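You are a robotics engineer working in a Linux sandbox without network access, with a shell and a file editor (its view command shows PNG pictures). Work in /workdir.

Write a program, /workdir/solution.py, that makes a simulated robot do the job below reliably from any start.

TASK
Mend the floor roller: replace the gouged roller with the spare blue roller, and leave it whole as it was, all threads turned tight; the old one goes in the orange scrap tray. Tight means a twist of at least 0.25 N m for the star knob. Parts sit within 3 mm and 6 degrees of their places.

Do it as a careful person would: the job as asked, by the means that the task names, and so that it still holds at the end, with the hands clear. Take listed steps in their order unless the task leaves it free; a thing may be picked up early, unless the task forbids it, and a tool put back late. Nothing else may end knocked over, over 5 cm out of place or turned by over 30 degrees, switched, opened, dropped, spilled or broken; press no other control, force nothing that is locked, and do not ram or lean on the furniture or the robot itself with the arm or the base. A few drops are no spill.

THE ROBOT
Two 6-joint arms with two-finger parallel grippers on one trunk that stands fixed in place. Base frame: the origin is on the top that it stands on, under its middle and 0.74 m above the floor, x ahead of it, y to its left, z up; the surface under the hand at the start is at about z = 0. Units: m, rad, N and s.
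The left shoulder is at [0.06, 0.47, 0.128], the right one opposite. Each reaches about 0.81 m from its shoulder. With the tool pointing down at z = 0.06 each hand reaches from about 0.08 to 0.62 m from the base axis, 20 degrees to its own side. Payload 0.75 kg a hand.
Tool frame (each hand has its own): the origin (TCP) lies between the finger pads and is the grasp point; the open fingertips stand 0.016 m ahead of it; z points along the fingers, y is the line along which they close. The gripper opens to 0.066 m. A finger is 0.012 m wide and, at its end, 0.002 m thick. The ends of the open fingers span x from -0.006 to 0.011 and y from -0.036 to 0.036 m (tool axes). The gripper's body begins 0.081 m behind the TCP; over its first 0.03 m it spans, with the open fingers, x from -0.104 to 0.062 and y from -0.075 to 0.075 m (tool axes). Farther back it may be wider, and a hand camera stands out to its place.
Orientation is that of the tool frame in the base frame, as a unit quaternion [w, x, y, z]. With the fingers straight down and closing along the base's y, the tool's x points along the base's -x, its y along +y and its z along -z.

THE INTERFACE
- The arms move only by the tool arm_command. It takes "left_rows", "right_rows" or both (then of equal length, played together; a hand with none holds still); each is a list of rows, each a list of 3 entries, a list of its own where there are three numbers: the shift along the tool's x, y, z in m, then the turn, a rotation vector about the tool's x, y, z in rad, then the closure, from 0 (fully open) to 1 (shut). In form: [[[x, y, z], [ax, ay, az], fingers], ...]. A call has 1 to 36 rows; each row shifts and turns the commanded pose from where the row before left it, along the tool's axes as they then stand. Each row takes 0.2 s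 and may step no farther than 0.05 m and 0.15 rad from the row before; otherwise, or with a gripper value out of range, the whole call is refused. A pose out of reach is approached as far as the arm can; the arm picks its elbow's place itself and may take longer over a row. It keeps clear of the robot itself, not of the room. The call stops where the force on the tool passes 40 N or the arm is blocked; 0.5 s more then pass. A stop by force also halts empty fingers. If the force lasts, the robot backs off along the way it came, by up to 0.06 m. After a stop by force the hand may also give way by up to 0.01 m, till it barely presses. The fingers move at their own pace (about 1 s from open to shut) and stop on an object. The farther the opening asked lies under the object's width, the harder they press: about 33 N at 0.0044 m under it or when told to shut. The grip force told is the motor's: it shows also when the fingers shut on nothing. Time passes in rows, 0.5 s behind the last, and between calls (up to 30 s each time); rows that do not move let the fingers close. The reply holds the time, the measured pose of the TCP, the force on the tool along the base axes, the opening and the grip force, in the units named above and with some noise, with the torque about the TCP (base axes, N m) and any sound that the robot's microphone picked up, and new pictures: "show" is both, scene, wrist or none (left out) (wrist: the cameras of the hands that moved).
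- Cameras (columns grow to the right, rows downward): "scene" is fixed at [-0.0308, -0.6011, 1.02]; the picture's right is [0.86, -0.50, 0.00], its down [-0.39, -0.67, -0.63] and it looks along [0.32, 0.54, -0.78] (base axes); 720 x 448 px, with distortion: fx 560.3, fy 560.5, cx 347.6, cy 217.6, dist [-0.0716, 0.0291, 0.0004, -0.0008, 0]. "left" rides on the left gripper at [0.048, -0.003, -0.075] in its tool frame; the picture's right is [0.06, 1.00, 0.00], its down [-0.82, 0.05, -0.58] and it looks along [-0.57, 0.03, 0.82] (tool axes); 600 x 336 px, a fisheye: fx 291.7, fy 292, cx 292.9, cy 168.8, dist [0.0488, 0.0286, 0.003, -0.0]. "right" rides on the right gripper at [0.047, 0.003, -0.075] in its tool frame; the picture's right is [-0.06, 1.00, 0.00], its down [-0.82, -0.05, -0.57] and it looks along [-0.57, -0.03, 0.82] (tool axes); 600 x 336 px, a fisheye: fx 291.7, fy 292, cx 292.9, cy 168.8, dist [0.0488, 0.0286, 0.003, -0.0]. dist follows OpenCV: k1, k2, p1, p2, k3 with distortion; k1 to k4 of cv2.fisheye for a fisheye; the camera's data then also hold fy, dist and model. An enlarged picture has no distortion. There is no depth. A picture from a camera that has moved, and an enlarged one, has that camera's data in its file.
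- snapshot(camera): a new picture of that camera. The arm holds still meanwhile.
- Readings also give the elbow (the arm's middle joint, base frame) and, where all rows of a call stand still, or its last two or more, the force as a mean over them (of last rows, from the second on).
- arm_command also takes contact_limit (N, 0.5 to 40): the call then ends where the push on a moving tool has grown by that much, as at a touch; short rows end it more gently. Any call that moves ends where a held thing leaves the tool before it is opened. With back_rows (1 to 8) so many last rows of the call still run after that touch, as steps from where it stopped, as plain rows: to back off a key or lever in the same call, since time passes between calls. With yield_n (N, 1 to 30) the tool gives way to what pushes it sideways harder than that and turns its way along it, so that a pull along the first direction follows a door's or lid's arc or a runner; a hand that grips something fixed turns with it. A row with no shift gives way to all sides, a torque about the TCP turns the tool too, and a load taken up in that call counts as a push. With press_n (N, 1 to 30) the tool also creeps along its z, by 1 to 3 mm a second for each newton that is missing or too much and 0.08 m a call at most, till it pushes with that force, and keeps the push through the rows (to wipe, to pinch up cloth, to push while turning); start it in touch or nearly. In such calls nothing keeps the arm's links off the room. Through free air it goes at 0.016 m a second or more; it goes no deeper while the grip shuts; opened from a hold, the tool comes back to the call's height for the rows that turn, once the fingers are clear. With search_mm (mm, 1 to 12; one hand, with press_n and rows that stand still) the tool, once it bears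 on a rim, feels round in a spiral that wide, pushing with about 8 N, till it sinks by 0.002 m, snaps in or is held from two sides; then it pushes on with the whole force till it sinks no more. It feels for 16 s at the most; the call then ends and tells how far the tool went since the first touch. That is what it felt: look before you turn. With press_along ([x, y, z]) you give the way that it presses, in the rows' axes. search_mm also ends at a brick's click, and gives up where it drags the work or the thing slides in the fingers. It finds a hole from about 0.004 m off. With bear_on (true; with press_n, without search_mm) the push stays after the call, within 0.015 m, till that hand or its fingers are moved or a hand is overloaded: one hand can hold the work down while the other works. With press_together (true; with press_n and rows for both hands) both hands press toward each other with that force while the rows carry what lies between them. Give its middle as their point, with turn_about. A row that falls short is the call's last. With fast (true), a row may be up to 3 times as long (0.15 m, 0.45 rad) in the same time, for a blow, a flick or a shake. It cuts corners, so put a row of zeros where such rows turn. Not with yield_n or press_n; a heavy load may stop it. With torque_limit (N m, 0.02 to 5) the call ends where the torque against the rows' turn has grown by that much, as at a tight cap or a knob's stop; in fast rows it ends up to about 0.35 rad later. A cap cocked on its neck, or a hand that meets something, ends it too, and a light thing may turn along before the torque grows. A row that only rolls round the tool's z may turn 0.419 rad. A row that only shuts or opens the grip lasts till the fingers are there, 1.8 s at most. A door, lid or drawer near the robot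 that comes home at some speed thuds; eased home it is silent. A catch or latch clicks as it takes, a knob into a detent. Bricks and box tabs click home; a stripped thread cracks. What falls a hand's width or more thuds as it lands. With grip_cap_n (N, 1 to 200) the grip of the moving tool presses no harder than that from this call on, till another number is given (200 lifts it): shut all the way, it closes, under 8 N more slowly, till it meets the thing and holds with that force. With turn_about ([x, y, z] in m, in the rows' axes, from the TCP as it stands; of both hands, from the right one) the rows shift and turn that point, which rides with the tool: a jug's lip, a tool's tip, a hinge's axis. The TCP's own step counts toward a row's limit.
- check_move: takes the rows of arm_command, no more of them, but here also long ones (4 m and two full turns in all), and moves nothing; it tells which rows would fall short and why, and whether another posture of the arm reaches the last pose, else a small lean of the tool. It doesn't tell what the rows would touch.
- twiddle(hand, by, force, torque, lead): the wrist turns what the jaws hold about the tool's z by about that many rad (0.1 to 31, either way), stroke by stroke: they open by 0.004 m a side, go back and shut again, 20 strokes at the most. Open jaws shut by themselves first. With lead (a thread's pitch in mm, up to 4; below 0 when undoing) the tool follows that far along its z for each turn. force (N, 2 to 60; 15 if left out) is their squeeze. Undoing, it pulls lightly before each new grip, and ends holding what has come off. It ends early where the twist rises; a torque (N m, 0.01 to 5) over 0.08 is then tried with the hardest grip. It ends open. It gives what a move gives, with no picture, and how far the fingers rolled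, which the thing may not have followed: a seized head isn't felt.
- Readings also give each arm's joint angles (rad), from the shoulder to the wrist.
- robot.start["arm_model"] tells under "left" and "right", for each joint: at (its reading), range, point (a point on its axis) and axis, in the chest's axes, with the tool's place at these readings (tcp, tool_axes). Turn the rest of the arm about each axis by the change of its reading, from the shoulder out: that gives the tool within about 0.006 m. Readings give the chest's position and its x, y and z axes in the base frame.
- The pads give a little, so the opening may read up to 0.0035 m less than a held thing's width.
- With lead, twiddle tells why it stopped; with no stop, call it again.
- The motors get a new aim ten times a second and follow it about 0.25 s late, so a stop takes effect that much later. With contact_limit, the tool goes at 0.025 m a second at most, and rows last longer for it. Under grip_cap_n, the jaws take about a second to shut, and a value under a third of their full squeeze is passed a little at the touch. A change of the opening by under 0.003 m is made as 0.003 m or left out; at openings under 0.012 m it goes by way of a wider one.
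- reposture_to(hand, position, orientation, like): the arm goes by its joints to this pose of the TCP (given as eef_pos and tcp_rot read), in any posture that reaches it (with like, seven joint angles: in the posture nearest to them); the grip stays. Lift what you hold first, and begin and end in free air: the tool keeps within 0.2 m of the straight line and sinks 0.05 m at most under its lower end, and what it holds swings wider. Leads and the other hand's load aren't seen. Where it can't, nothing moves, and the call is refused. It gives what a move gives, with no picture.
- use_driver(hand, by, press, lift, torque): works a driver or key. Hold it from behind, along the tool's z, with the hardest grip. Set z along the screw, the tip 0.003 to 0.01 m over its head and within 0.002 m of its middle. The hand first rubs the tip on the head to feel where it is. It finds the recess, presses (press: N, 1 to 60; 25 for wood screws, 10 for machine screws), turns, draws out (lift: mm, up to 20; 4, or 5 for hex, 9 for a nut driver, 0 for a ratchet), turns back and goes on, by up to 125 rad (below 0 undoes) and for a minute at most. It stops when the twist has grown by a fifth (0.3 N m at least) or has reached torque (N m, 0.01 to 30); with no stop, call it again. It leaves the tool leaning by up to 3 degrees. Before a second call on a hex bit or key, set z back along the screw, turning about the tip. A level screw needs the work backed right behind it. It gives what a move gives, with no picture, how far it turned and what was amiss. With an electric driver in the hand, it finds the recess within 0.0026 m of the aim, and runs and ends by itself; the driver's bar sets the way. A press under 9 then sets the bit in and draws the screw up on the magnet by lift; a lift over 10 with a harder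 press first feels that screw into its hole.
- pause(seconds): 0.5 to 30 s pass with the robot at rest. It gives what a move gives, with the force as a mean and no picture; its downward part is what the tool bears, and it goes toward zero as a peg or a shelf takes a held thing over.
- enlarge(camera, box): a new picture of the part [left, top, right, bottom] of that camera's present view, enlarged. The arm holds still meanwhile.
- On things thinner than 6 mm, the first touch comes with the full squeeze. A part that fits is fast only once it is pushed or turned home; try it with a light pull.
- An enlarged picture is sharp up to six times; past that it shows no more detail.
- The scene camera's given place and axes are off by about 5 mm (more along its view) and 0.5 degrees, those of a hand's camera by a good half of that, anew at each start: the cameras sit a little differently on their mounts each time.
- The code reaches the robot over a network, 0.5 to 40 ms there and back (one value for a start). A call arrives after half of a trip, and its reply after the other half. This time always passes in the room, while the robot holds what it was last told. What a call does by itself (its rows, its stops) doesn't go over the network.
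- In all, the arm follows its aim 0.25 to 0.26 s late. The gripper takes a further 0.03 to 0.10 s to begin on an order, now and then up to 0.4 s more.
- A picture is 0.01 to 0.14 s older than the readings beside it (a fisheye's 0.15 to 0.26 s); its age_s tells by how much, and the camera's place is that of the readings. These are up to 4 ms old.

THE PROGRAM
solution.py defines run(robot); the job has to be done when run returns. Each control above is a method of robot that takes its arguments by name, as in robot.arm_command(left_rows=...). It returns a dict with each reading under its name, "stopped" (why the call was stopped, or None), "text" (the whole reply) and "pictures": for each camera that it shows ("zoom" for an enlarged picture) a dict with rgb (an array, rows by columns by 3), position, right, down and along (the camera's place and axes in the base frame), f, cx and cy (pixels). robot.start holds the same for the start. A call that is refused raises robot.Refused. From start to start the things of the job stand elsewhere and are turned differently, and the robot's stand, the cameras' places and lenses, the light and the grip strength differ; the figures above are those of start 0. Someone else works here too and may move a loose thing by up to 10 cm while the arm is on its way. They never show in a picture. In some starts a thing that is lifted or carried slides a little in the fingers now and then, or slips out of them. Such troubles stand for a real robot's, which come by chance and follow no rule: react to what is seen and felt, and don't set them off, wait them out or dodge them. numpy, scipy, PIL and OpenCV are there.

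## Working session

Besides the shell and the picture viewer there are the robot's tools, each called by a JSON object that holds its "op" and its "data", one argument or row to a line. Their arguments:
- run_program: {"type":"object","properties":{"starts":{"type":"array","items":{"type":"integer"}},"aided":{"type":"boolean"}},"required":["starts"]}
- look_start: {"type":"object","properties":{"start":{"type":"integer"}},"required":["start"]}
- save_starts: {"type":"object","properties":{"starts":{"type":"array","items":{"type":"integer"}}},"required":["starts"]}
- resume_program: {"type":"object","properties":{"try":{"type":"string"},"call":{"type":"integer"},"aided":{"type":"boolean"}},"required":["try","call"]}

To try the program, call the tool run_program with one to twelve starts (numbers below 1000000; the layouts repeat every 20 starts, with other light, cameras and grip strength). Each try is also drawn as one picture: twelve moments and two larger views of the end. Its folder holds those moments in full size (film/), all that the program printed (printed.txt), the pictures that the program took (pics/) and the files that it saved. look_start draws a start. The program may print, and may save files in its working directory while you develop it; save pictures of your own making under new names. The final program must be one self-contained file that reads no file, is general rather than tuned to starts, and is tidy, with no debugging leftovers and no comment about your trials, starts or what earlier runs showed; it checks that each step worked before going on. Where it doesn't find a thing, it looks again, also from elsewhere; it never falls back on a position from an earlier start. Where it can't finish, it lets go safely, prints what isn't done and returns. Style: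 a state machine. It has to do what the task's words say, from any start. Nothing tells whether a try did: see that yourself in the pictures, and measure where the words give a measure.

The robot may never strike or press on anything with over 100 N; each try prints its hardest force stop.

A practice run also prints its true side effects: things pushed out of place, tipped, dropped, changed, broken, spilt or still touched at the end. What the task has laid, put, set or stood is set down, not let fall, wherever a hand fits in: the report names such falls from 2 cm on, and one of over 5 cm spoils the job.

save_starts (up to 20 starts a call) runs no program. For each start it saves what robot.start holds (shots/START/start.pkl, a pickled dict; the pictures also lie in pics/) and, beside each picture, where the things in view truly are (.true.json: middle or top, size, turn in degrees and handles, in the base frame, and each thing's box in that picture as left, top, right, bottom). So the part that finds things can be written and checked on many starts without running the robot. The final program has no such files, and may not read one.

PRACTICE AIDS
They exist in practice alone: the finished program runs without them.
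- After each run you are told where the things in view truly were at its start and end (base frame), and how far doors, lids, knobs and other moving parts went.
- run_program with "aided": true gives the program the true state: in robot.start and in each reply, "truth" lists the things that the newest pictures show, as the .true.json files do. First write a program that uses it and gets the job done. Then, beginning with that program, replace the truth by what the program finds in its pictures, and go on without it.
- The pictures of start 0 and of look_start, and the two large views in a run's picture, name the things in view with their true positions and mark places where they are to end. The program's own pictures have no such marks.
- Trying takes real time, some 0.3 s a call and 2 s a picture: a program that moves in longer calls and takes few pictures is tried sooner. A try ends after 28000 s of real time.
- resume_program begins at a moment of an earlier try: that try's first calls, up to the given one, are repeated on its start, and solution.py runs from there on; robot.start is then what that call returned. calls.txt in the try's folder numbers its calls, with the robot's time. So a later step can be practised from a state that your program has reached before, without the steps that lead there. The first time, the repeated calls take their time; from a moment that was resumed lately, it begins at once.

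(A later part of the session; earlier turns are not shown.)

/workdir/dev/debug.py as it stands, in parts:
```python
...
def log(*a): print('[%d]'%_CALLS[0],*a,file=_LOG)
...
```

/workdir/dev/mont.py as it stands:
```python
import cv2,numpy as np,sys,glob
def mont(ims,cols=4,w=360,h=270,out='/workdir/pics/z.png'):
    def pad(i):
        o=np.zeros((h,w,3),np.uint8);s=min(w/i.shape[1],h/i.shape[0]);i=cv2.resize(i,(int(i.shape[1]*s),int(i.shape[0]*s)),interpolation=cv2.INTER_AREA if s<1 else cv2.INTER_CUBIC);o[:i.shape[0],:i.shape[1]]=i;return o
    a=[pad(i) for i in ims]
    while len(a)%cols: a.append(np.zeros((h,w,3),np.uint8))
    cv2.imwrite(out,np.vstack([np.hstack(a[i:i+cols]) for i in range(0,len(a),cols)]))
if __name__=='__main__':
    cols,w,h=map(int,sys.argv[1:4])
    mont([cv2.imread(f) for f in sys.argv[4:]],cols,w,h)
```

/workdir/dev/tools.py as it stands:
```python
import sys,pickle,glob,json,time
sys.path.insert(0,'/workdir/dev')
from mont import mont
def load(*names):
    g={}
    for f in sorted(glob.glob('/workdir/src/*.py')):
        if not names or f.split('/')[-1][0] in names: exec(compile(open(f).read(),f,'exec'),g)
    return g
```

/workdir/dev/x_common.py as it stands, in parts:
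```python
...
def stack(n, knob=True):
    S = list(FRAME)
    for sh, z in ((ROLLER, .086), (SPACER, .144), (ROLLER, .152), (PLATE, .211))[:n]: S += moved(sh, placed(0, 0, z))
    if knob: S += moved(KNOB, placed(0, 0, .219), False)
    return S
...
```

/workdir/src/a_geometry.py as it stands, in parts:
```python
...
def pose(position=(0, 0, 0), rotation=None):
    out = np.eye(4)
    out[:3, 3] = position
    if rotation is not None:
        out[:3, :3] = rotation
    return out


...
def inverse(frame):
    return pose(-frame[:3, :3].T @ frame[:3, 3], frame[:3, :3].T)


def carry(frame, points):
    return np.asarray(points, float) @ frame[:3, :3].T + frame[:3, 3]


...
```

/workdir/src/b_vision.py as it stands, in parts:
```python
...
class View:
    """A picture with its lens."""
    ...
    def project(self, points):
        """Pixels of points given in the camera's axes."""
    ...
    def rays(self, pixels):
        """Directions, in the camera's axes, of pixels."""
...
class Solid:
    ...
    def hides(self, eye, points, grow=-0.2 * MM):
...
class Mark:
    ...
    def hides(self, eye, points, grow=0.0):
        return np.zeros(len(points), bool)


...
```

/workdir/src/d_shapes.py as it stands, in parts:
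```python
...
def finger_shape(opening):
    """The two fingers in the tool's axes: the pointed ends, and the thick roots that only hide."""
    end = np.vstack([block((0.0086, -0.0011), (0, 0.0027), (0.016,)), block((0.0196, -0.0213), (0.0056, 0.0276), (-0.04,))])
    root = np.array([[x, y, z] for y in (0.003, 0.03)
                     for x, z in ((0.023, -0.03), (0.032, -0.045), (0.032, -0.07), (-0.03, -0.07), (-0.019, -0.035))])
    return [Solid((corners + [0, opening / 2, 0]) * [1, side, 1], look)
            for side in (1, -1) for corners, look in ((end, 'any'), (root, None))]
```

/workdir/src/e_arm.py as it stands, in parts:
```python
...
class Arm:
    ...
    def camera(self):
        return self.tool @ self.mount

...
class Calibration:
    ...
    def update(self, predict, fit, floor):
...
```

View /workdir/pics/z.png

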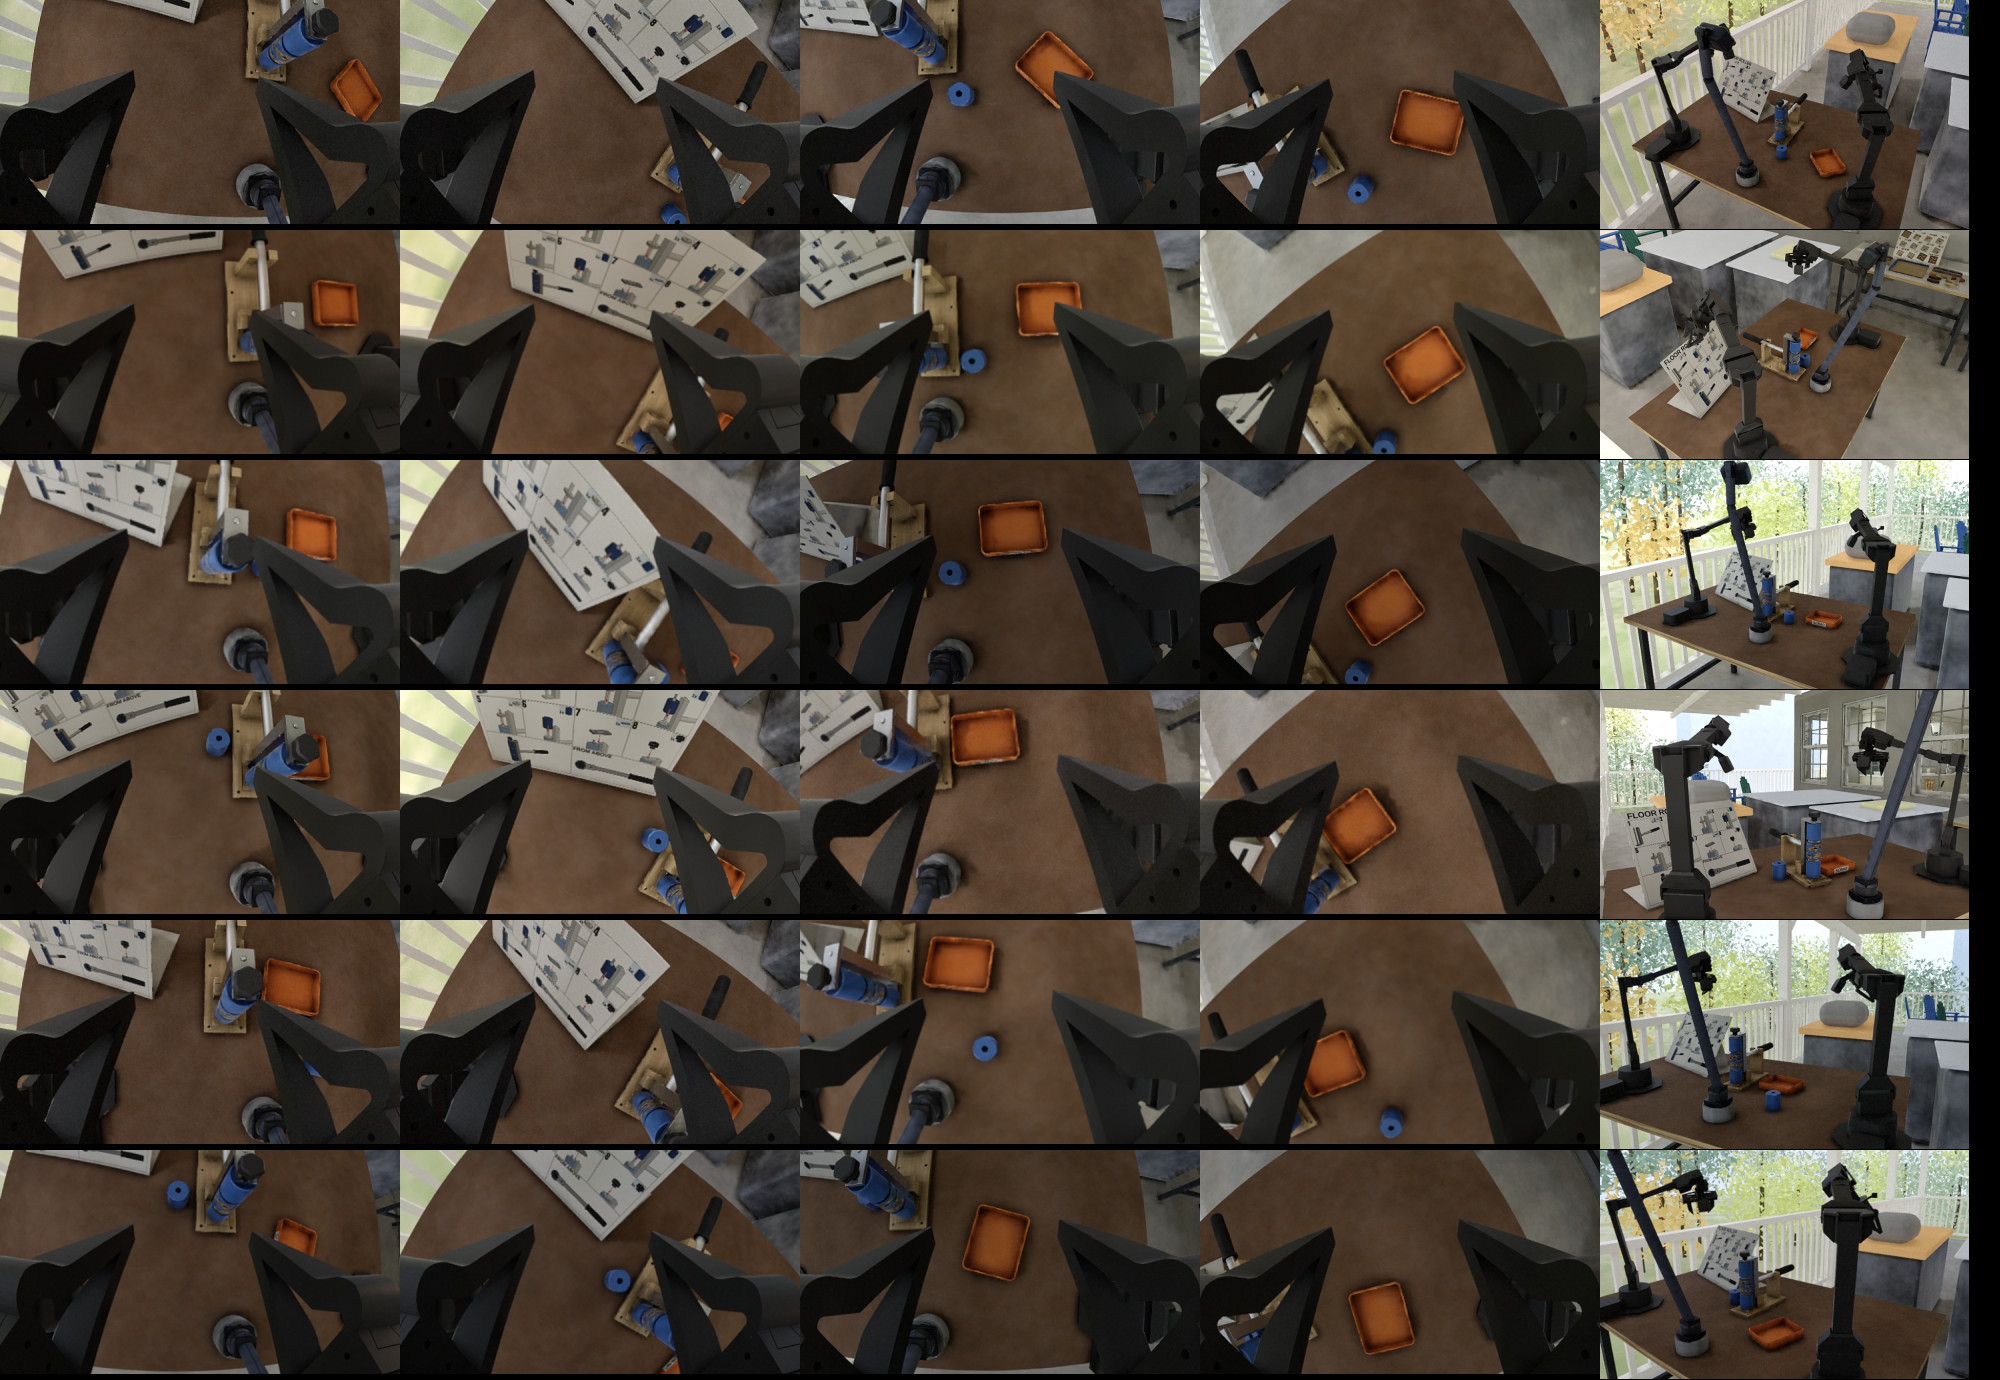

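```bash
cd /workdir && python3 - <<'E'
s=open('src/d_shapes.py').read()
s=s.replace("""    root = np.array([[x, y, z] for y in (0.003, 0.03)
                     for x, z in ((0.023, -0.03), (0.032, -0.045), (0.032, -0.07), (-0.03, -0.07), (-0.019, -0.035))])
""","""    root = np.array([[x, y, z] for y in (0.003, 0.05)
                     for x, z in ((0.023, -0.03), (0.032, -0.045), (0.032, -0.07), (-0.03, -0.07), (-0.019, -0.035))])
""")
open('src/d_shapes.py','w').write(s)
E
cat > src/f_table.py <<'E'


# ---------------------------------------------------------------- the table from above

CELL = 0.005
GRID = np.stack(np.meshgrid(np.arange(-0.1, 0.7, CELL), np.arange(-0.7, 0.7, CELL), indexing='ij'), axis=-1)
MIDDLE = (np.abs(GRID[..., 0] - 0.2) < 0.25) & (np.abs(GRID[..., 1]) < 0.35)


def cell_of(points):
    index = np.round((np.asarray(points)[..., :2] - GRID[0, 0]) / CELL).astype(int)
    return tuple(np.moveaxis(np.clip(index, 0, np.array(GRID.shape[:2]) - 1), -1, 0))


def patch(half_x, half_y, radius=0.0, yaw=0.0, centre=0.0):
    """A rounded rectangle as a kernel on the grid."""
    size = math.ceil((math.hypot(half_x + abs(centre), half_y) + radius) / CELL)
    x, y = np.mgrid[-size:size + 1, -size:size + 1] * CELL
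    along, across = x * math.cos(yaw) + y * math.sin(yaw) - centre, y * math.cos(yaw) - x * math.sin(yaw)
    gap = np.hypot(np.maximum(np.abs(along) - half_x, 0), np.maximum(np.abs(across) - half_y, 0))
    return (gap <= radius + 1e-6).astype(np.float32)


def total(layer, kernel):
    return cv2.filter2D(layer.astype(np.float32), -1, kernel, borderType=cv2.BORDER_CONSTANT)


def peaks(score, floor, apart):
    """Places of the highest scores above a floor, the best first."""
    score = score.copy()
    while score.max() > floor:
        place = GRID[np.unravel_index(score.argmax(), score.shape)]
        yield place
        score[np.linalg.norm(GRID - place, axis=-1) < apart] = floor


class Overview:
    """A picture whose pixels are sorted by material. `covers` lists (shape, frame in the camera's axes, margin)
    for what rides with the camera; `camera` is a function that gives the camera's pose."""

    def __init__(self, view, camera, covers=()):
        self.view, self.camera = view, camera
        pixels = np.stack(np.meshgrid(*(np.arange(0, n, 4) for n in view.size)), axis=-1)
        far = view.rays(pixels).reshape(-1, 3) * 0.3
        clear = np.ones(len(far), bool)
        for shape, frame, margin in covers:
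            back = inverse(frame)
            for solid in shape:
                clear &= ~solid.hides(back[:3, 3], carry(back, far), margin)
        self.clear = cv2.resize(clear.reshape(pixels.shape[:2]).astype(np.uint8), tuple(view.size.tolist()))
        where, seen = self.pixels(0.0)
        table = np.median(view.log[where][seen & MIDDLE], axis=0) if (seen & MIDDLE).any() else 0.0
        red, green, blue = np.moveaxis(view.log - table, -1, 0)
        self.masks = {'bare': (np.abs(red - blue) < 0.2) & (np.abs(red - green) < 0.1) & (green > -0.6) & (green < 0.3),
                      'blue': (blue - red > 0.75) & (blue - green > 0.35),
                      'orange': (red - blue > 0.4) & (red - green > 0.15),
                      'wood': (green > 0.15) & (green - blue > 0.05) & (red - green < 0.0)}

    def pixels(self, height):
        points = np.concatenate([GRID, np.full(GRID.shape[:2] + (1,), height)], axis=-1)
        local = carry(inverse(self.camera()), points)
        u, v = np.moveaxis(np.round(self.view.project(local)).astype(int), -1, 0)
        where = np.clip(v, 0, self.view.size[1] - 1), np.clip(u, 0, self.view.size[0] - 1)
        return where, (where[0] == v) & (where[1] == u) & (local[..., 2] > 0.02) & (self.clear[where] > 0)

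    def votes(self, material, height):
        """For each cell of the grid at this height: 1 where the material shows, -1 where another does, else 0."""
        where, seen = self.pixels(height)
        return np.where(self.masks[material][where], 1.0, -1.0) * seen
E
cat > dev/t7.py <<'E'
import sys;sys.path.insert(0,'dev')
from tools import *
import numpy as np
np.set_printoptions(suppress=True,linewidth=220,precision=3)
g=load();globals().update(g)
def views(s):
    st,D=pickle.load(open('runs/011_start%d/D.pkl'%s,'rb'));out=[]
    for d in D:
        v=View(d['pic'])
        if d['arm']=='scene': out.append(Overview(v,lambda v=v:v.told))
        else:
            w,x,y,z=st[d['arm']+'_tcp_rot'];m=inverse(pose(st[d['arm']+'_eef_pos'],Rotation.from_quat([x,y,z,w]).as_matrix()))@View(st['pictures'][d['arm']]).told
            out.append(Overview(v,lambda v=v:v.told,[(finger_shape(.066),inverse(m),.004)]))
    return out
if __name__=='__main__':
  ims=[]
  for s in (24,28,30,31,32,35):
    t=time.time();V=views(s);print(time.time()-t)
    for o in V:
        im=np.zeros(o.view.rgb.shape,np.uint8)+60
        for k,c in (('bare',(0,120,0)),('blue',(255,0,0)),('orange',(0,120,255)),('wood',(150,255,255))): im[o.masks[k]]=c
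        im[o.clear==0]//=3
        ims.append(im)
  mont(ims,5,400,230)
E
python3 dev/t7.py
```

```text
0.2460308074951172
0.22350811958312988
0.217177152633667
0.21718788146972656
0.21558046340942383
0.2131967544555664
```

View /workdir/pics/z.png

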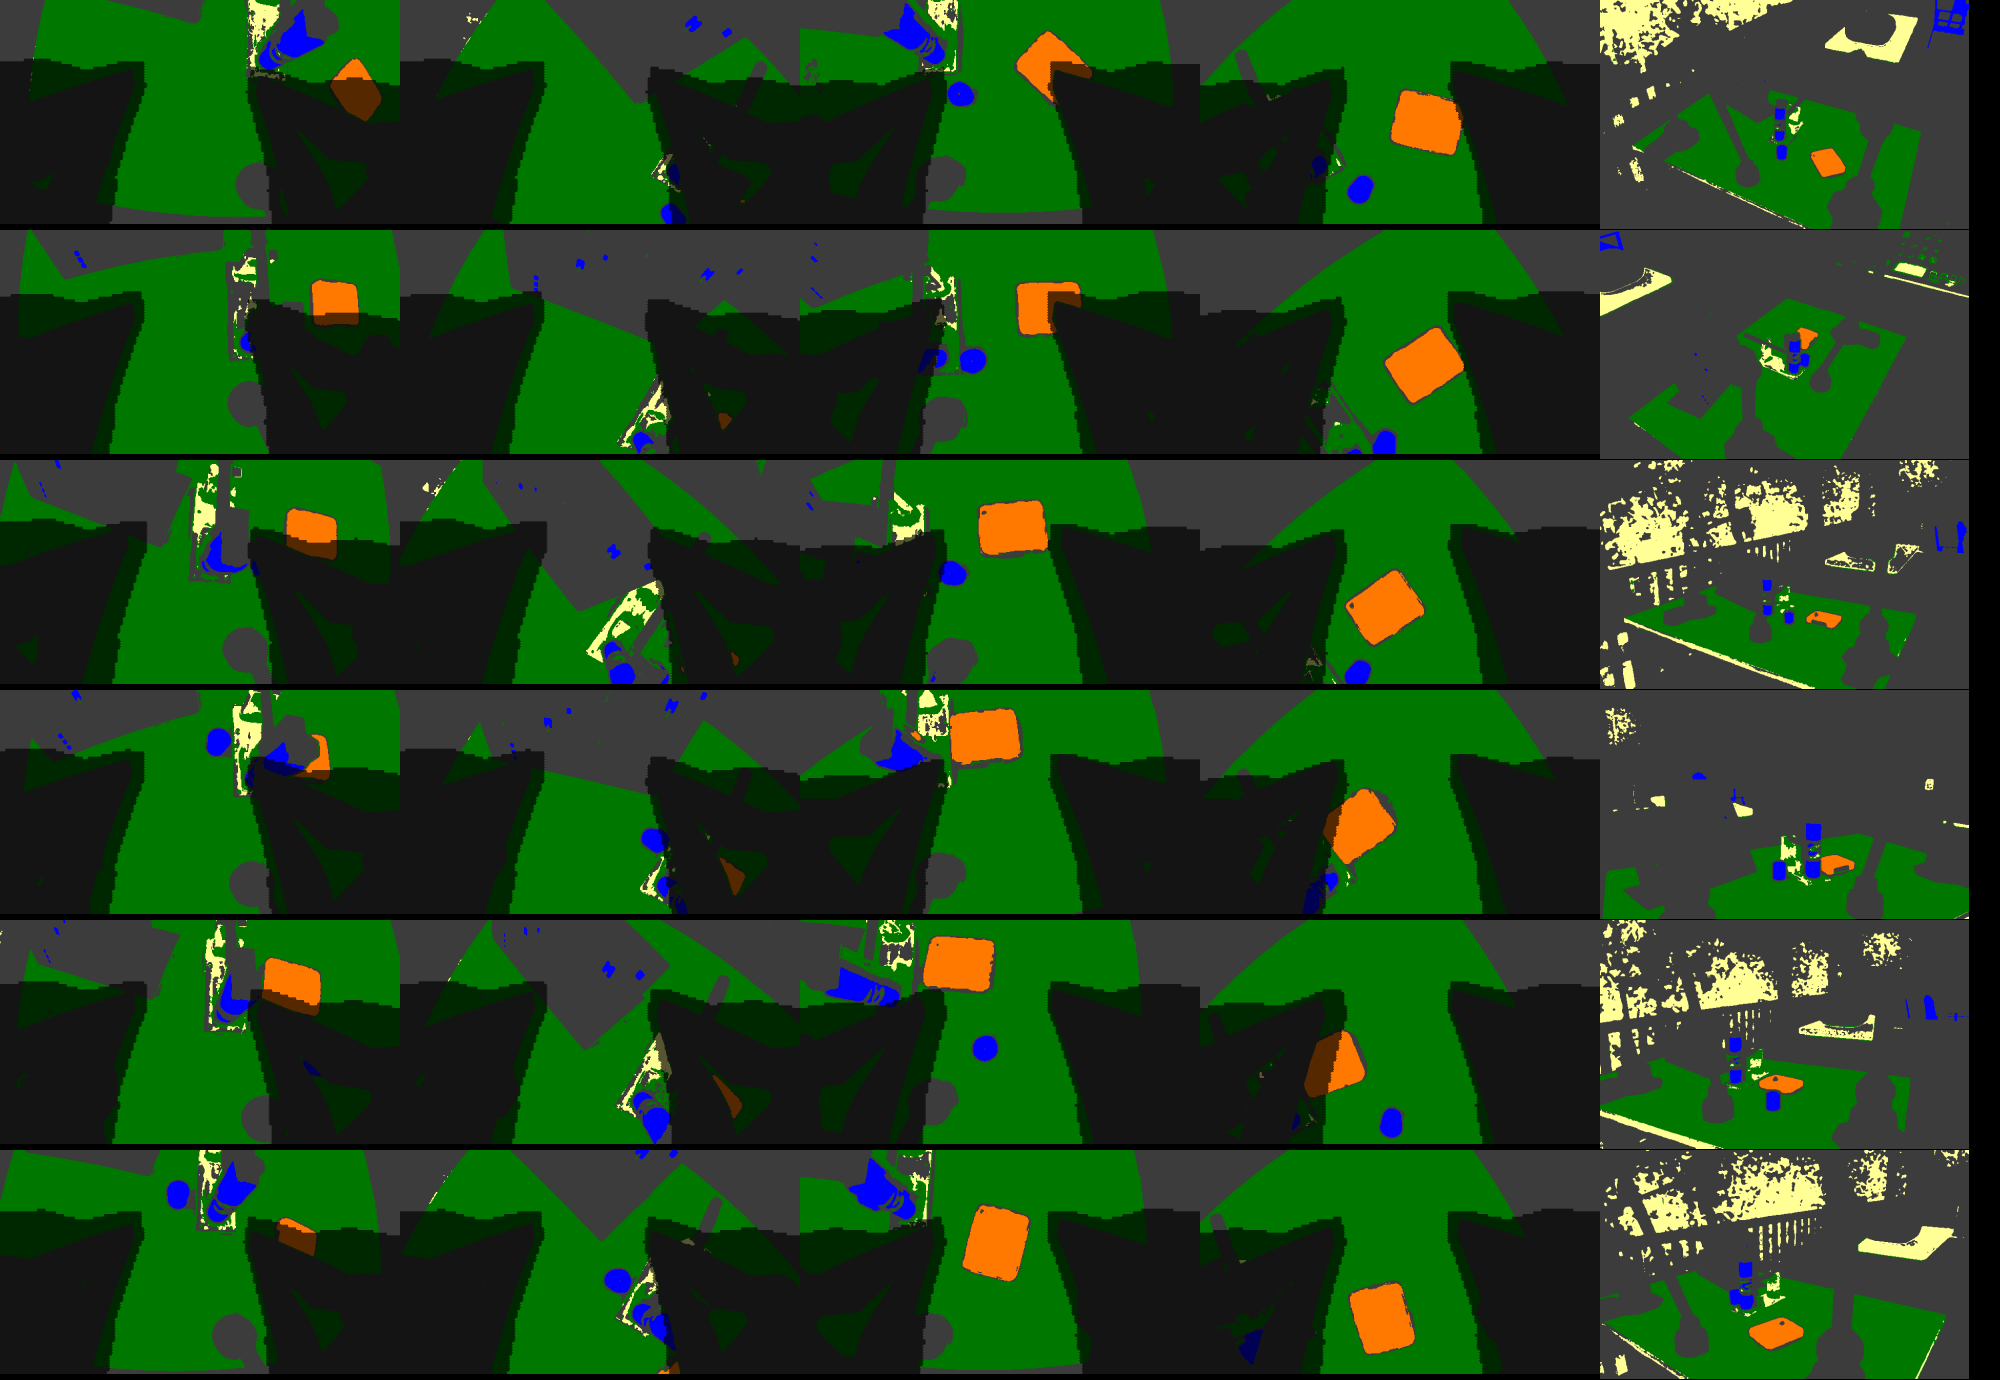

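```bash
cd /workdir && wc -l src/*.py dev/*.py && cat src/a_geometry.py src/b_vision.py
```

```text
   85 src/a_geometry.py
  293 src/b_vision.py
   69 src/c_kinematics.py
   55 src/d_shapes.py
  219 src/e_arm.py
   69 src/f_table.py
   37 dev/bundle.py
   47 dev/debug.py
   12 dev/draw.py
   47 dev/exp_base.py
   36 dev/model0.py
   10 dev/mont.py
   21 dev/t1.py
   20 dev/t2.py
   22 dev/t3.py
   11 dev/t4.py
   29 dev/t5.py
   21 dev/t6.py
   24 dev/t7.py
    8 dev/tools.py
   23 dev/x1.py
   28 dev/x2.py
   36 dev/x3.py
   45 dev/x4.py
   15 dev/x5.py
   50 dev/x_common.py
 1332 total
import math

import cv2
import numpy as np
from scipy.optimize import least_squares
from scipy.spatial import ConvexHull
from scipy.spatial.transform import Rotation

MM = 0.001
DEG = math.pi / 180
UP = np.array([0.0, 0.0, 1.0])


# ---------------------------------------------------------------- poses (4 x 4 matrices)

def pose(position=(0, 0, 0), rotation=None):
    out = np.eye(4)
    out[:3, 3] = position
    if rotation is not None:
        out[:3, :3] = rotation
    return out


def spin(vector):
    return cv2.Rodrigues(np.asarray(vector, float))[0]


def spin_vector(rotation):
    return Rotation.from_matrix(rotation).as_rotvec()


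def placed(x, y, z=0.0, yaw=0.0):
    return pose((x, y, z), spin(UP * yaw))


def inverse(frame):
    return pose(-frame[:3, :3].T @ frame[:3, 3], frame[:3, :3].T)


def carry(frame, points):
    return np.asarray(points, float) @ frame[:3, :3].T + frame[:3, 3]


def nudge(twist):
    """The pose of a small shift and turn, given as six numbers."""
    return pose(twist[:3], spin(twist[3:]))


def difference(a, b):
    """The twist that leads from pose a to pose b, in a's axes."""
    step = inverse(a) @ b
    return np.concatenate([step[:3, 3], spin_vector(step[:3, :3])])


def skew(v):
    return np.array([[0, -v[2], v[1]], [v[2], 0, -v[0]], [-v[1], v[0], 0]])


def adjoint(frame):
    """Takes a twist given in a frame's own axes to the axes that the frame is given in."""
    out = np.zeros((6, 6))
    out[:3, :3] = out[3:, 3:] = frame[:3, :3]
    out[:3, 3:] = skew(frame[:3, 3]) @ frame[:3, :3]
    return out


def spread(shift, turn):
    """Covariance of a twist from its standard deviations."""
    return np.diag(np.concatenate([np.broadcast_to(shift, 3), np.broadcast_to(turn, 3)]) ** 2.0)


def shifted(frame, shift):
    return pose(frame[:3, 3] + shift, frame[:3, :3])


def wrap(angle, period=2 * math.pi):
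    return (angle + period / 2) % period - period / 2


def yaw_of(frame):
    return math.atan2(frame[1, 0], frame[0, 0])


def unit(v):
    return v / np.maximum(np.linalg.norm(v, axis=-1, keepdims=True), 1e-12)


# ---------------------------------------------------------------- pictures

# How a material differs from what lies round it, as weights on log(red, green, blue).
CONTRAST = {'blue': (-0.7, 0.0, 0.7), 'unblue': (0.7, 0.0, -0.7), 'bright': (0.5, 0.5, 0.5),
            'dark': (-0.8, -0.5, -0.2), 'orange': (0.8, 0.2, -0.5), 'any': None}
LOOKS = list(CONTRAST)


class View:
    """A picture with its lens."""

    def __init__(self, picture):
        self.rgb = np.asarray(picture['rgb'])
        self.size = np.array(self.rgb.shape[1::-1])
        self.told = pose(picture['position'],
                         Rotation.from_matrix(np.column_stack([picture[k] for k in ('right', 'down', 'along')])).as_matrix())
        self.focal = np.array([picture['f'], picture.get('fy', picture['f'])])
        self.centre = np.array([picture['cx'], picture['cy']])
        self.fisheye = picture.get('model') == 'fisheye'
        self.lens = np.asarray(picture.get('dist', np.zeros(5)), float)
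        smooth = cv2.GaussianBlur(self.rgb.astype(np.float32), (0, 0), 0.9)
        self.log = np.log(smooth + 0.25 * float(np.median(smooth)) + 6)

    def project(self, points):
        """Pixels of points given in the camera's axes."""
        k = self.lens
        off = np.hypot(points[..., 0], points[..., 1]) + 1e-9
        if self.fisheye:
            a = np.minimum(np.arctan2(off, points[..., 2]), 1.6)
            radius = a * (1 + k[0] * a ** 2 + k[1] * a ** 4 + k[2] * a ** 6 + k[3] * a ** 8)
        else:
            a = off / np.maximum(points[..., 2], 1e-4)
            near = np.minimum(a, 1.2)
            radius = a * (1 + k[0] * near ** 2 + k[1] * near ** 4)
        return self.centre + self.focal * points[..., :2] * (radius / off)[..., None]

    def rays(self, pixels):
        """Directions, in the camera's axes, of pixels."""
        flat = (np.asarray(pixels, float) - self.centre) / self.focal
        angles = np.linspace(0, 1.45, 600)
        along = np.column_stack([np.sin(angles), 0 * angles, np.cos(angles)])
        table = (self.project(along)[:, 0] - self.centre[0]) / self.focal[0]
        a = np.interp(np.linalg.norm(flat, axis=-1), table, angles)[..., None]
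        return np.concatenate([unit(flat) * np.sin(a), np.cos(a)], axis=-1)

    def inside(self, pixels, margin=3):
        return np.all((pixels >= margin) & (pixels <= self.size - 1 - margin), axis=-1)

    def sample(self, pixels):
        """Log colours at pixels."""
        flat = pixels.reshape(len(pixels), -1, 2).astype(np.float32)
        out = cv2.remap(self.log, flat, None, cv2.INTER_LINEAR, borderMode=cv2.BORDER_REPLICATE)
        return out.reshape(pixels.shape[:-1] + (3,))


def contrast(step, look):
    """How well a change of colour (inner less outer side) suits a material's edge."""
    weights = CONTRAST[look]
    if weights is None:
        grey = step.mean(axis=-1, keepdims=True)
        return np.linalg.norm(step - 0.6 * grey, axis=-1) * 1.2
    return np.maximum(step @ np.array(weights, np.float32), 0)


# ---------------------------------------------------------------- shapes

class Solid:
    """A convex solid. It hides what lies behind it; with a look, its edges are sought in pictures."""

    def __init__(self, corners, look=None, creases=False):
        self.corners = np.asarray(corners, float)
        self.look, self.creases = look, creases
        hull = ConvexHull(self.corners)
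        self.planes = np.unique(hull.equations.round(6), axis=0)
        self.middle = self.corners.mean(axis=0)
        self.radius = np.linalg.norm(self.corners - self.middle, axis=1).max()
        face, side = np.nonzero(hull.neighbors > np.arange(len(hull.simplices))[:, None])
        ends = np.column_stack([hull.simplices[face, (side + 1) % 3], hull.simplices[face, (side + 2) % 3]])
        normals = np.stack([hull.equations[face, :3], hull.equations[hull.neighbors[face, side], :3]], axis=1)
        bend = np.sum(normals[:, 0] * normals[:, 1], axis=1)
        real = bend < 0.99999
        self.ends, self.normals, self.sharp = self.corners[ends[real]], normals[real], bend[real] < 0.3

    def edges(self, eye):
        """Its visible edges: their ends, the way out of the solid, and their look."""
        front = np.einsum('nij,nj->ni', self.normals, eye - self.ends[:, 0]) > 0
        outline = front[:, 0] != front[:, 1]
        found = [(self.ends[outline], self.normals[outline].sum(axis=1), self.look)]
        if self.creases:
            crease = front.all(axis=1) & self.sharp
            found.append((self.ends[crease], self.normals[crease, 0] - self.normals[crease, 1], 'any'))
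        return found

    def hides(self, eye, points, grow=-0.2 * MM):
        way = points - eye
        reach = np.clip(way @ (self.middle - eye) / np.sum(way * way, axis=1), 0, 1)
        near = np.linalg.norm(eye + way * reach[:, None] - self.middle, axis=1) < self.radius + abs(grow)
        hidden = np.zeros(len(points), bool)
        if near.any():
            rate = way[near] @ self.planes[:, :3].T
            rate[np.abs(rate) < 1e-12] = 1e-12
            cross = (grow - self.planes[:, 3] - self.planes[:, :3] @ eye) / rate
            enter = np.where(rate < 0, cross, 0).max(axis=1)
            leave = np.where(rate > 0, cross, 1).min(axis=1)
            hidden[near] = enter < np.minimum(leave, 1)
        return hidden


class Mark:
    """A closed line on an upper face, such as the rim of a hole; its look is that of its inner side."""

    def __init__(self, points, look):
        self.corners = np.asarray(points, float)
        self.look = look
        self.ends = np.stack([self.corners, np.roll(self.corners, -1, axis=0)], axis=1)

    def edges(self, eye):
        count = len(self.ends) if eye[2] > self.corners[0, 2] else 0
        outward = self.ends.mean(axis=1) - self.corners.mean(axis=0)
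        return [(self.ends[:count], unit(outward[:count]), self.look)]

    def hides(self, eye, points, grow=0.0):
        return np.zeros(len(points), bool)


def ring(radius, z, x=0.0, y=0.0, count=40):
    a = np.linspace(0, 2 * math.pi, count, endpoint=False)
    return np.column_stack([x + radius * np.cos(a), y + radius * np.sin(a), np.full(count, z)])


def cylinder(radius, low, high, chamfer=0.0, x=0.0, count=40):
    rings = [(radius, low + chamfer), (radius, high - chamfer)]
    if chamfer:
        rings += [(radius - chamfer, low), (radius - chamfer, high)]
    return np.vstack([ring(r, z, x, 0.0, count) for r, z in rings])


def block(xs, ys, zs):
    return np.array([[x, y, z] for x in xs for y in ys for z in zs])


# ---------------------------------------------------------------- fitting a shape to a picture

class Outline:
    """Points along the edges of a shape that a camera should see, with the shape at `frame` in its axes.

    `others` lists (shape, frame in the camera's axes, margin) for what else may hide it."""

    def __init__(self, view, shape, frame, others=(), spacing=5.0):
        eye = inverse(frame)[:3, 3]
        found = [(ends, out, look, index) for index, solid in enumerate(shape) if solid.look
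                 for ends, out, look in solid.edges(eye) if len(ends)]
        ends, out = (np.concatenate([f[k] for f in found]) for k in (0, 1))
        look = np.concatenate([np.full(len(f[0]), LOOKS.index(f[2])) for f in found])
        owner = np.concatenate([np.full(len(f[0]), f[3]) for f in found])
        pieces = np.ceil(np.linalg.norm(ends[:, 1] - ends[:, 0], axis=1) / (6 * MM)).astype(int)
        edge = np.repeat(np.arange(len(ends)), pieces)
        part = np.arange(len(edge)) - np.repeat(np.cumsum(pieces) - pieces, pieces)
        step = (ends[edge, 1] - ends[edge, 0]) / pieces[edge, None]
        begin = ends[edge, 0] + step * part[:, None]
        a, b = view.project(carry(frame, begin)), view.project(carry(frame, begin + step))
        length = np.linalg.norm(b - a, axis=1) * (view.inside(a, -40) & view.inside(b, -40))
        total = np.cumsum(length)
        at = np.arange(spacing / 2, total[-1], spacing)
        pick = np.searchsorted(total, at)
        points = begin[pick] + step[pick] * (1 - (total[pick] - at) / length[pick])[:, None]
        edge = edge[pick]
        seen = carry(frame, points)
        keep = view.inside(view.project(seen))
        for index, solid in enumerate(shape):
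            test = keep & (owner[edge] != index)
            keep[test] = ~solid.hides(eye, points[test])
        for other, where, margin in others:
            back = inverse(where)
            for solid in other:
                keep[keep] = ~solid.hides(back[:3, 3], carry(back, seen[keep]), margin)
        self.view, self.points, edge = view, points[keep], edge[keep]
        self.along, self.out = unit(ends[edge, 1] - ends[edge, 0]), out[edge]
        self.look, self.owner = look[edge], owner[edge]

    def lay(self, frame):
        """Pixels, outward normals and the pixels' derivatives by a twist of the shape."""
        seen, tiny = carry(frame, self.points), 1e-5
        pixels = self.view.project(seen)
        by_shift = np.stack([(self.view.project(seen + tiny * axis) - pixels) / tiny for axis in frame[:3, :3].T], axis=2)
        tangent = unit(np.einsum('nij,nj->ni', by_shift, self.along))
        normals = np.column_stack([-tangent[:, 1], tangent[:, 0]])
        normals *= np.where(np.einsum('ni,nij,nj->n', normals, by_shift, self.out) < 0, -1, 1)[:, None]
        return pixels, normals, np.concatenate([by_shift, np.cross(self.points[:, None], by_shift)], axis=2)

    def match(self, pixels, normals, width):
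        """For each point, the offset of the likeliest edge across it, and that edge's strength (0 to 1)."""
        offsets = np.arange(-math.ceil(2.5 * width) - 2, math.ceil(2.5 * width) + 3)
        tangent = np.column_stack([normals[:, 1], -normals[:, 0]])
        line = pixels[:, None] + normals[:, None] * offsets[:, None]
        colours = sum(self.view.sample(line + tangent[:, None] * t) for t in (-2.0, 0.0, 2.0)) / 3
        steps, offsets = colours[:, :-2] - colours[:, 2:], offsets[1:-1]
        answer = np.zeros(steps.shape[:2])
        for index in np.unique(self.look):
            answer[self.look == index] = contrast(steps[self.look == index], LOOKS[index])
        left, mid, right = answer[:, :-2], answer[:, 1:-1], answer[:, 2:]
        strength = mid ** 2 / (mid ** 2 + 0.07 ** 2) * ((mid >= left) & (mid > right))
        place = offsets[1:-1] + np.clip(0.5 * (left - right) / np.minimum(left + right - 2 * mid, -1e-6), -0.5, 0.5)
        best = np.argmax(strength * np.sqrt(mid) * np.exp(-0.5 * (place / width) ** 2), axis=1)
        rows = np.arange(len(best))
        return place[rows, best], strength[rows, best]


class Fit:
    """Where a shape was found: its frame in the camera's axes, the information (inverse covariance) of a twist of
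    it, and the share of its outline that lies on edges."""

    def __init__(self, frame, information=np.zeros((6, 6)), score=0.0, count=0):
        self.frame, self.information, self.score, self.count = frame, information, score, count


def refine(view, shape, frame, prior, covariance, others=(), widths=(4, 3, 2, 1.5, 1.2, 1.2)):
    """Pulls the shape's outline from `frame` onto the picture's edges, held loosely to the prior."""
    stiffness = np.linalg.inv(covariance)
    for turn, width in enumerate(widths):
        if turn % 2 == 0:
            outline = Outline(view, shape, frame, others)
            count = len(outline.points)
            if count < 12:
                return Fit(frame)
        pixels, normals, slopes = outline.lay(frame)
        offset, strength = outline.match(pixels, normals, width)
        rows = np.einsum('ni,nij->nj', normals, slopes)
        pull, step = difference(frame, prior), np.zeros(6)
        for _ in range(4):
            weight = strength / (1 + ((offset - rows @ step) / (0.6 * width)) ** 2) ** 2
            information = (rows.T * weight) @ rows * min(1.0, 80 / count) / 0.6 ** 2
            step = np.linalg.solve(information + stiffness,
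                                   (rows.T * weight) @ offset * min(1.0, 80 / count) / 0.6 ** 2 + stiffness @ pull)
        frame = frame @ nudge(step)
    score = float(np.mean(strength * np.exp(-0.5 * ((offset - rows @ step) / 1.2) ** 2)))
    return Fit(frame, information, score, count)


def edge_maps(view, looks, reach):
    """Edge strength by look and direction (16 of them), smeared over `reach` pixels, at half size."""
    small = cv2.resize(view.log, None, fx=0.5, fy=0.5, interpolation=cv2.INTER_AREA)
    dx, dy = (cv2.Sobel(small, cv2.CV_32F, *order, scale=0.25) for order in ((1, 0), (0, 1)))
    size = max(1, round(reach / 2))
    disc = cv2.getStructuringElement(cv2.MORPH_ELLIPSE, (2 * size + 1,) * 2)
    maps = np.zeros((len(LOOKS), 16) + small.shape[:2], np.float32)
    for index in looks:
        answers = np.stack([contrast(-dx * math.cos(a) - dy * math.sin(a), LOOKS[index])
                            for a in np.arange(16) * math.pi / 8])
        answers *= (answers / (answers.max(axis=0) + 1e-6)) ** 8
        for direction, answer in enumerate(answers):
            strength = (answer ** 2 / (answer ** 2 + 0.12 ** 2)).astype(np.float32)
            maps[index, direction] = cv2.GaussianBlur(cv2.dilate(strength, disc), (0, 0), 0.7 * size)
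    return maps


def locate(view, shape, prior, covariance, others=()):
    """Finds a shape whose frame in the camera's axes is known as roughly as `covariance` says."""
    outline = Outline(view, shape, prior, others)
    if len(outline.points) < 12:
        return Fit(prior)
    slopes = outline.lay(prior)[2]
    blur = math.sqrt(np.mean(np.einsum('nij,jk,nik->n', slopes, covariance, slopes)))
    guesses = [prior]
    if blur > 3:
        outline = Outline(view, shape, prior, others, spacing=5.0 * max(1, len(outline.points) / 160))
        pixels, normals, slopes = outline.lay(prior)
        direction = np.round(np.arctan2(normals[:, 1], normals[:, 0]) * 8 / math.pi).astype(int) % 16
        maps = edge_maps(view, np.unique(outline.look), np.clip(blur / 8, 2, 5))
        slopes, root = slopes.reshape(-1, 6).astype(np.float32), np.linalg.cholesky(covariance)
        chance = np.random.default_rng(0)

        def rate(draws):
            moved = ((pixels.astype(np.float32).ravel() + (draws @ root.T).astype(np.float32) @ slopes.T) / 2).astype(int)
            u, v = np.clip(moved[:, 0::2], 0, maps.shape[3] - 1), np.clip(moved[:, 1::2], 0, maps.shape[2] - 1)
            return maps[outline.look, direction, v, u].mean(axis=1) - 0.002 * np.sum(draws ** 2, axis=1)

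        draws = chance.normal(size=(int(np.clip(150 * blur, 1000, 8000)), 6)) * 1.2
        draws = draws[np.argsort(-rate(draws))[:16]]
        for scale in np.geomspace(0.5, min(0.1, 2 / blur), 7):
            trials = draws[:, None] + chance.normal(size=(len(draws), 80, 6)) * scale
            trials[:, 0] = draws
            marks = rate(trials.reshape(-1, 6)).reshape(len(draws), -1)
            draws = trials[np.arange(len(draws)), marks.argmax(axis=1)]
        twists = []
        for twist in draws[np.argsort(-marks.max(axis=1))] @ root.T:
            if len(twists) < 3 and all(np.abs(slopes @ (twist - t)).mean() > 2 for t in twists):
                twists.append(twist)
        guesses += [prior @ nudge(twist) for twist in twists]
    fits = [refine(view, shape, guess, prior, covariance, others) for guess in guesses]
    return max(fits, key=lambda fit: fit.score)
```

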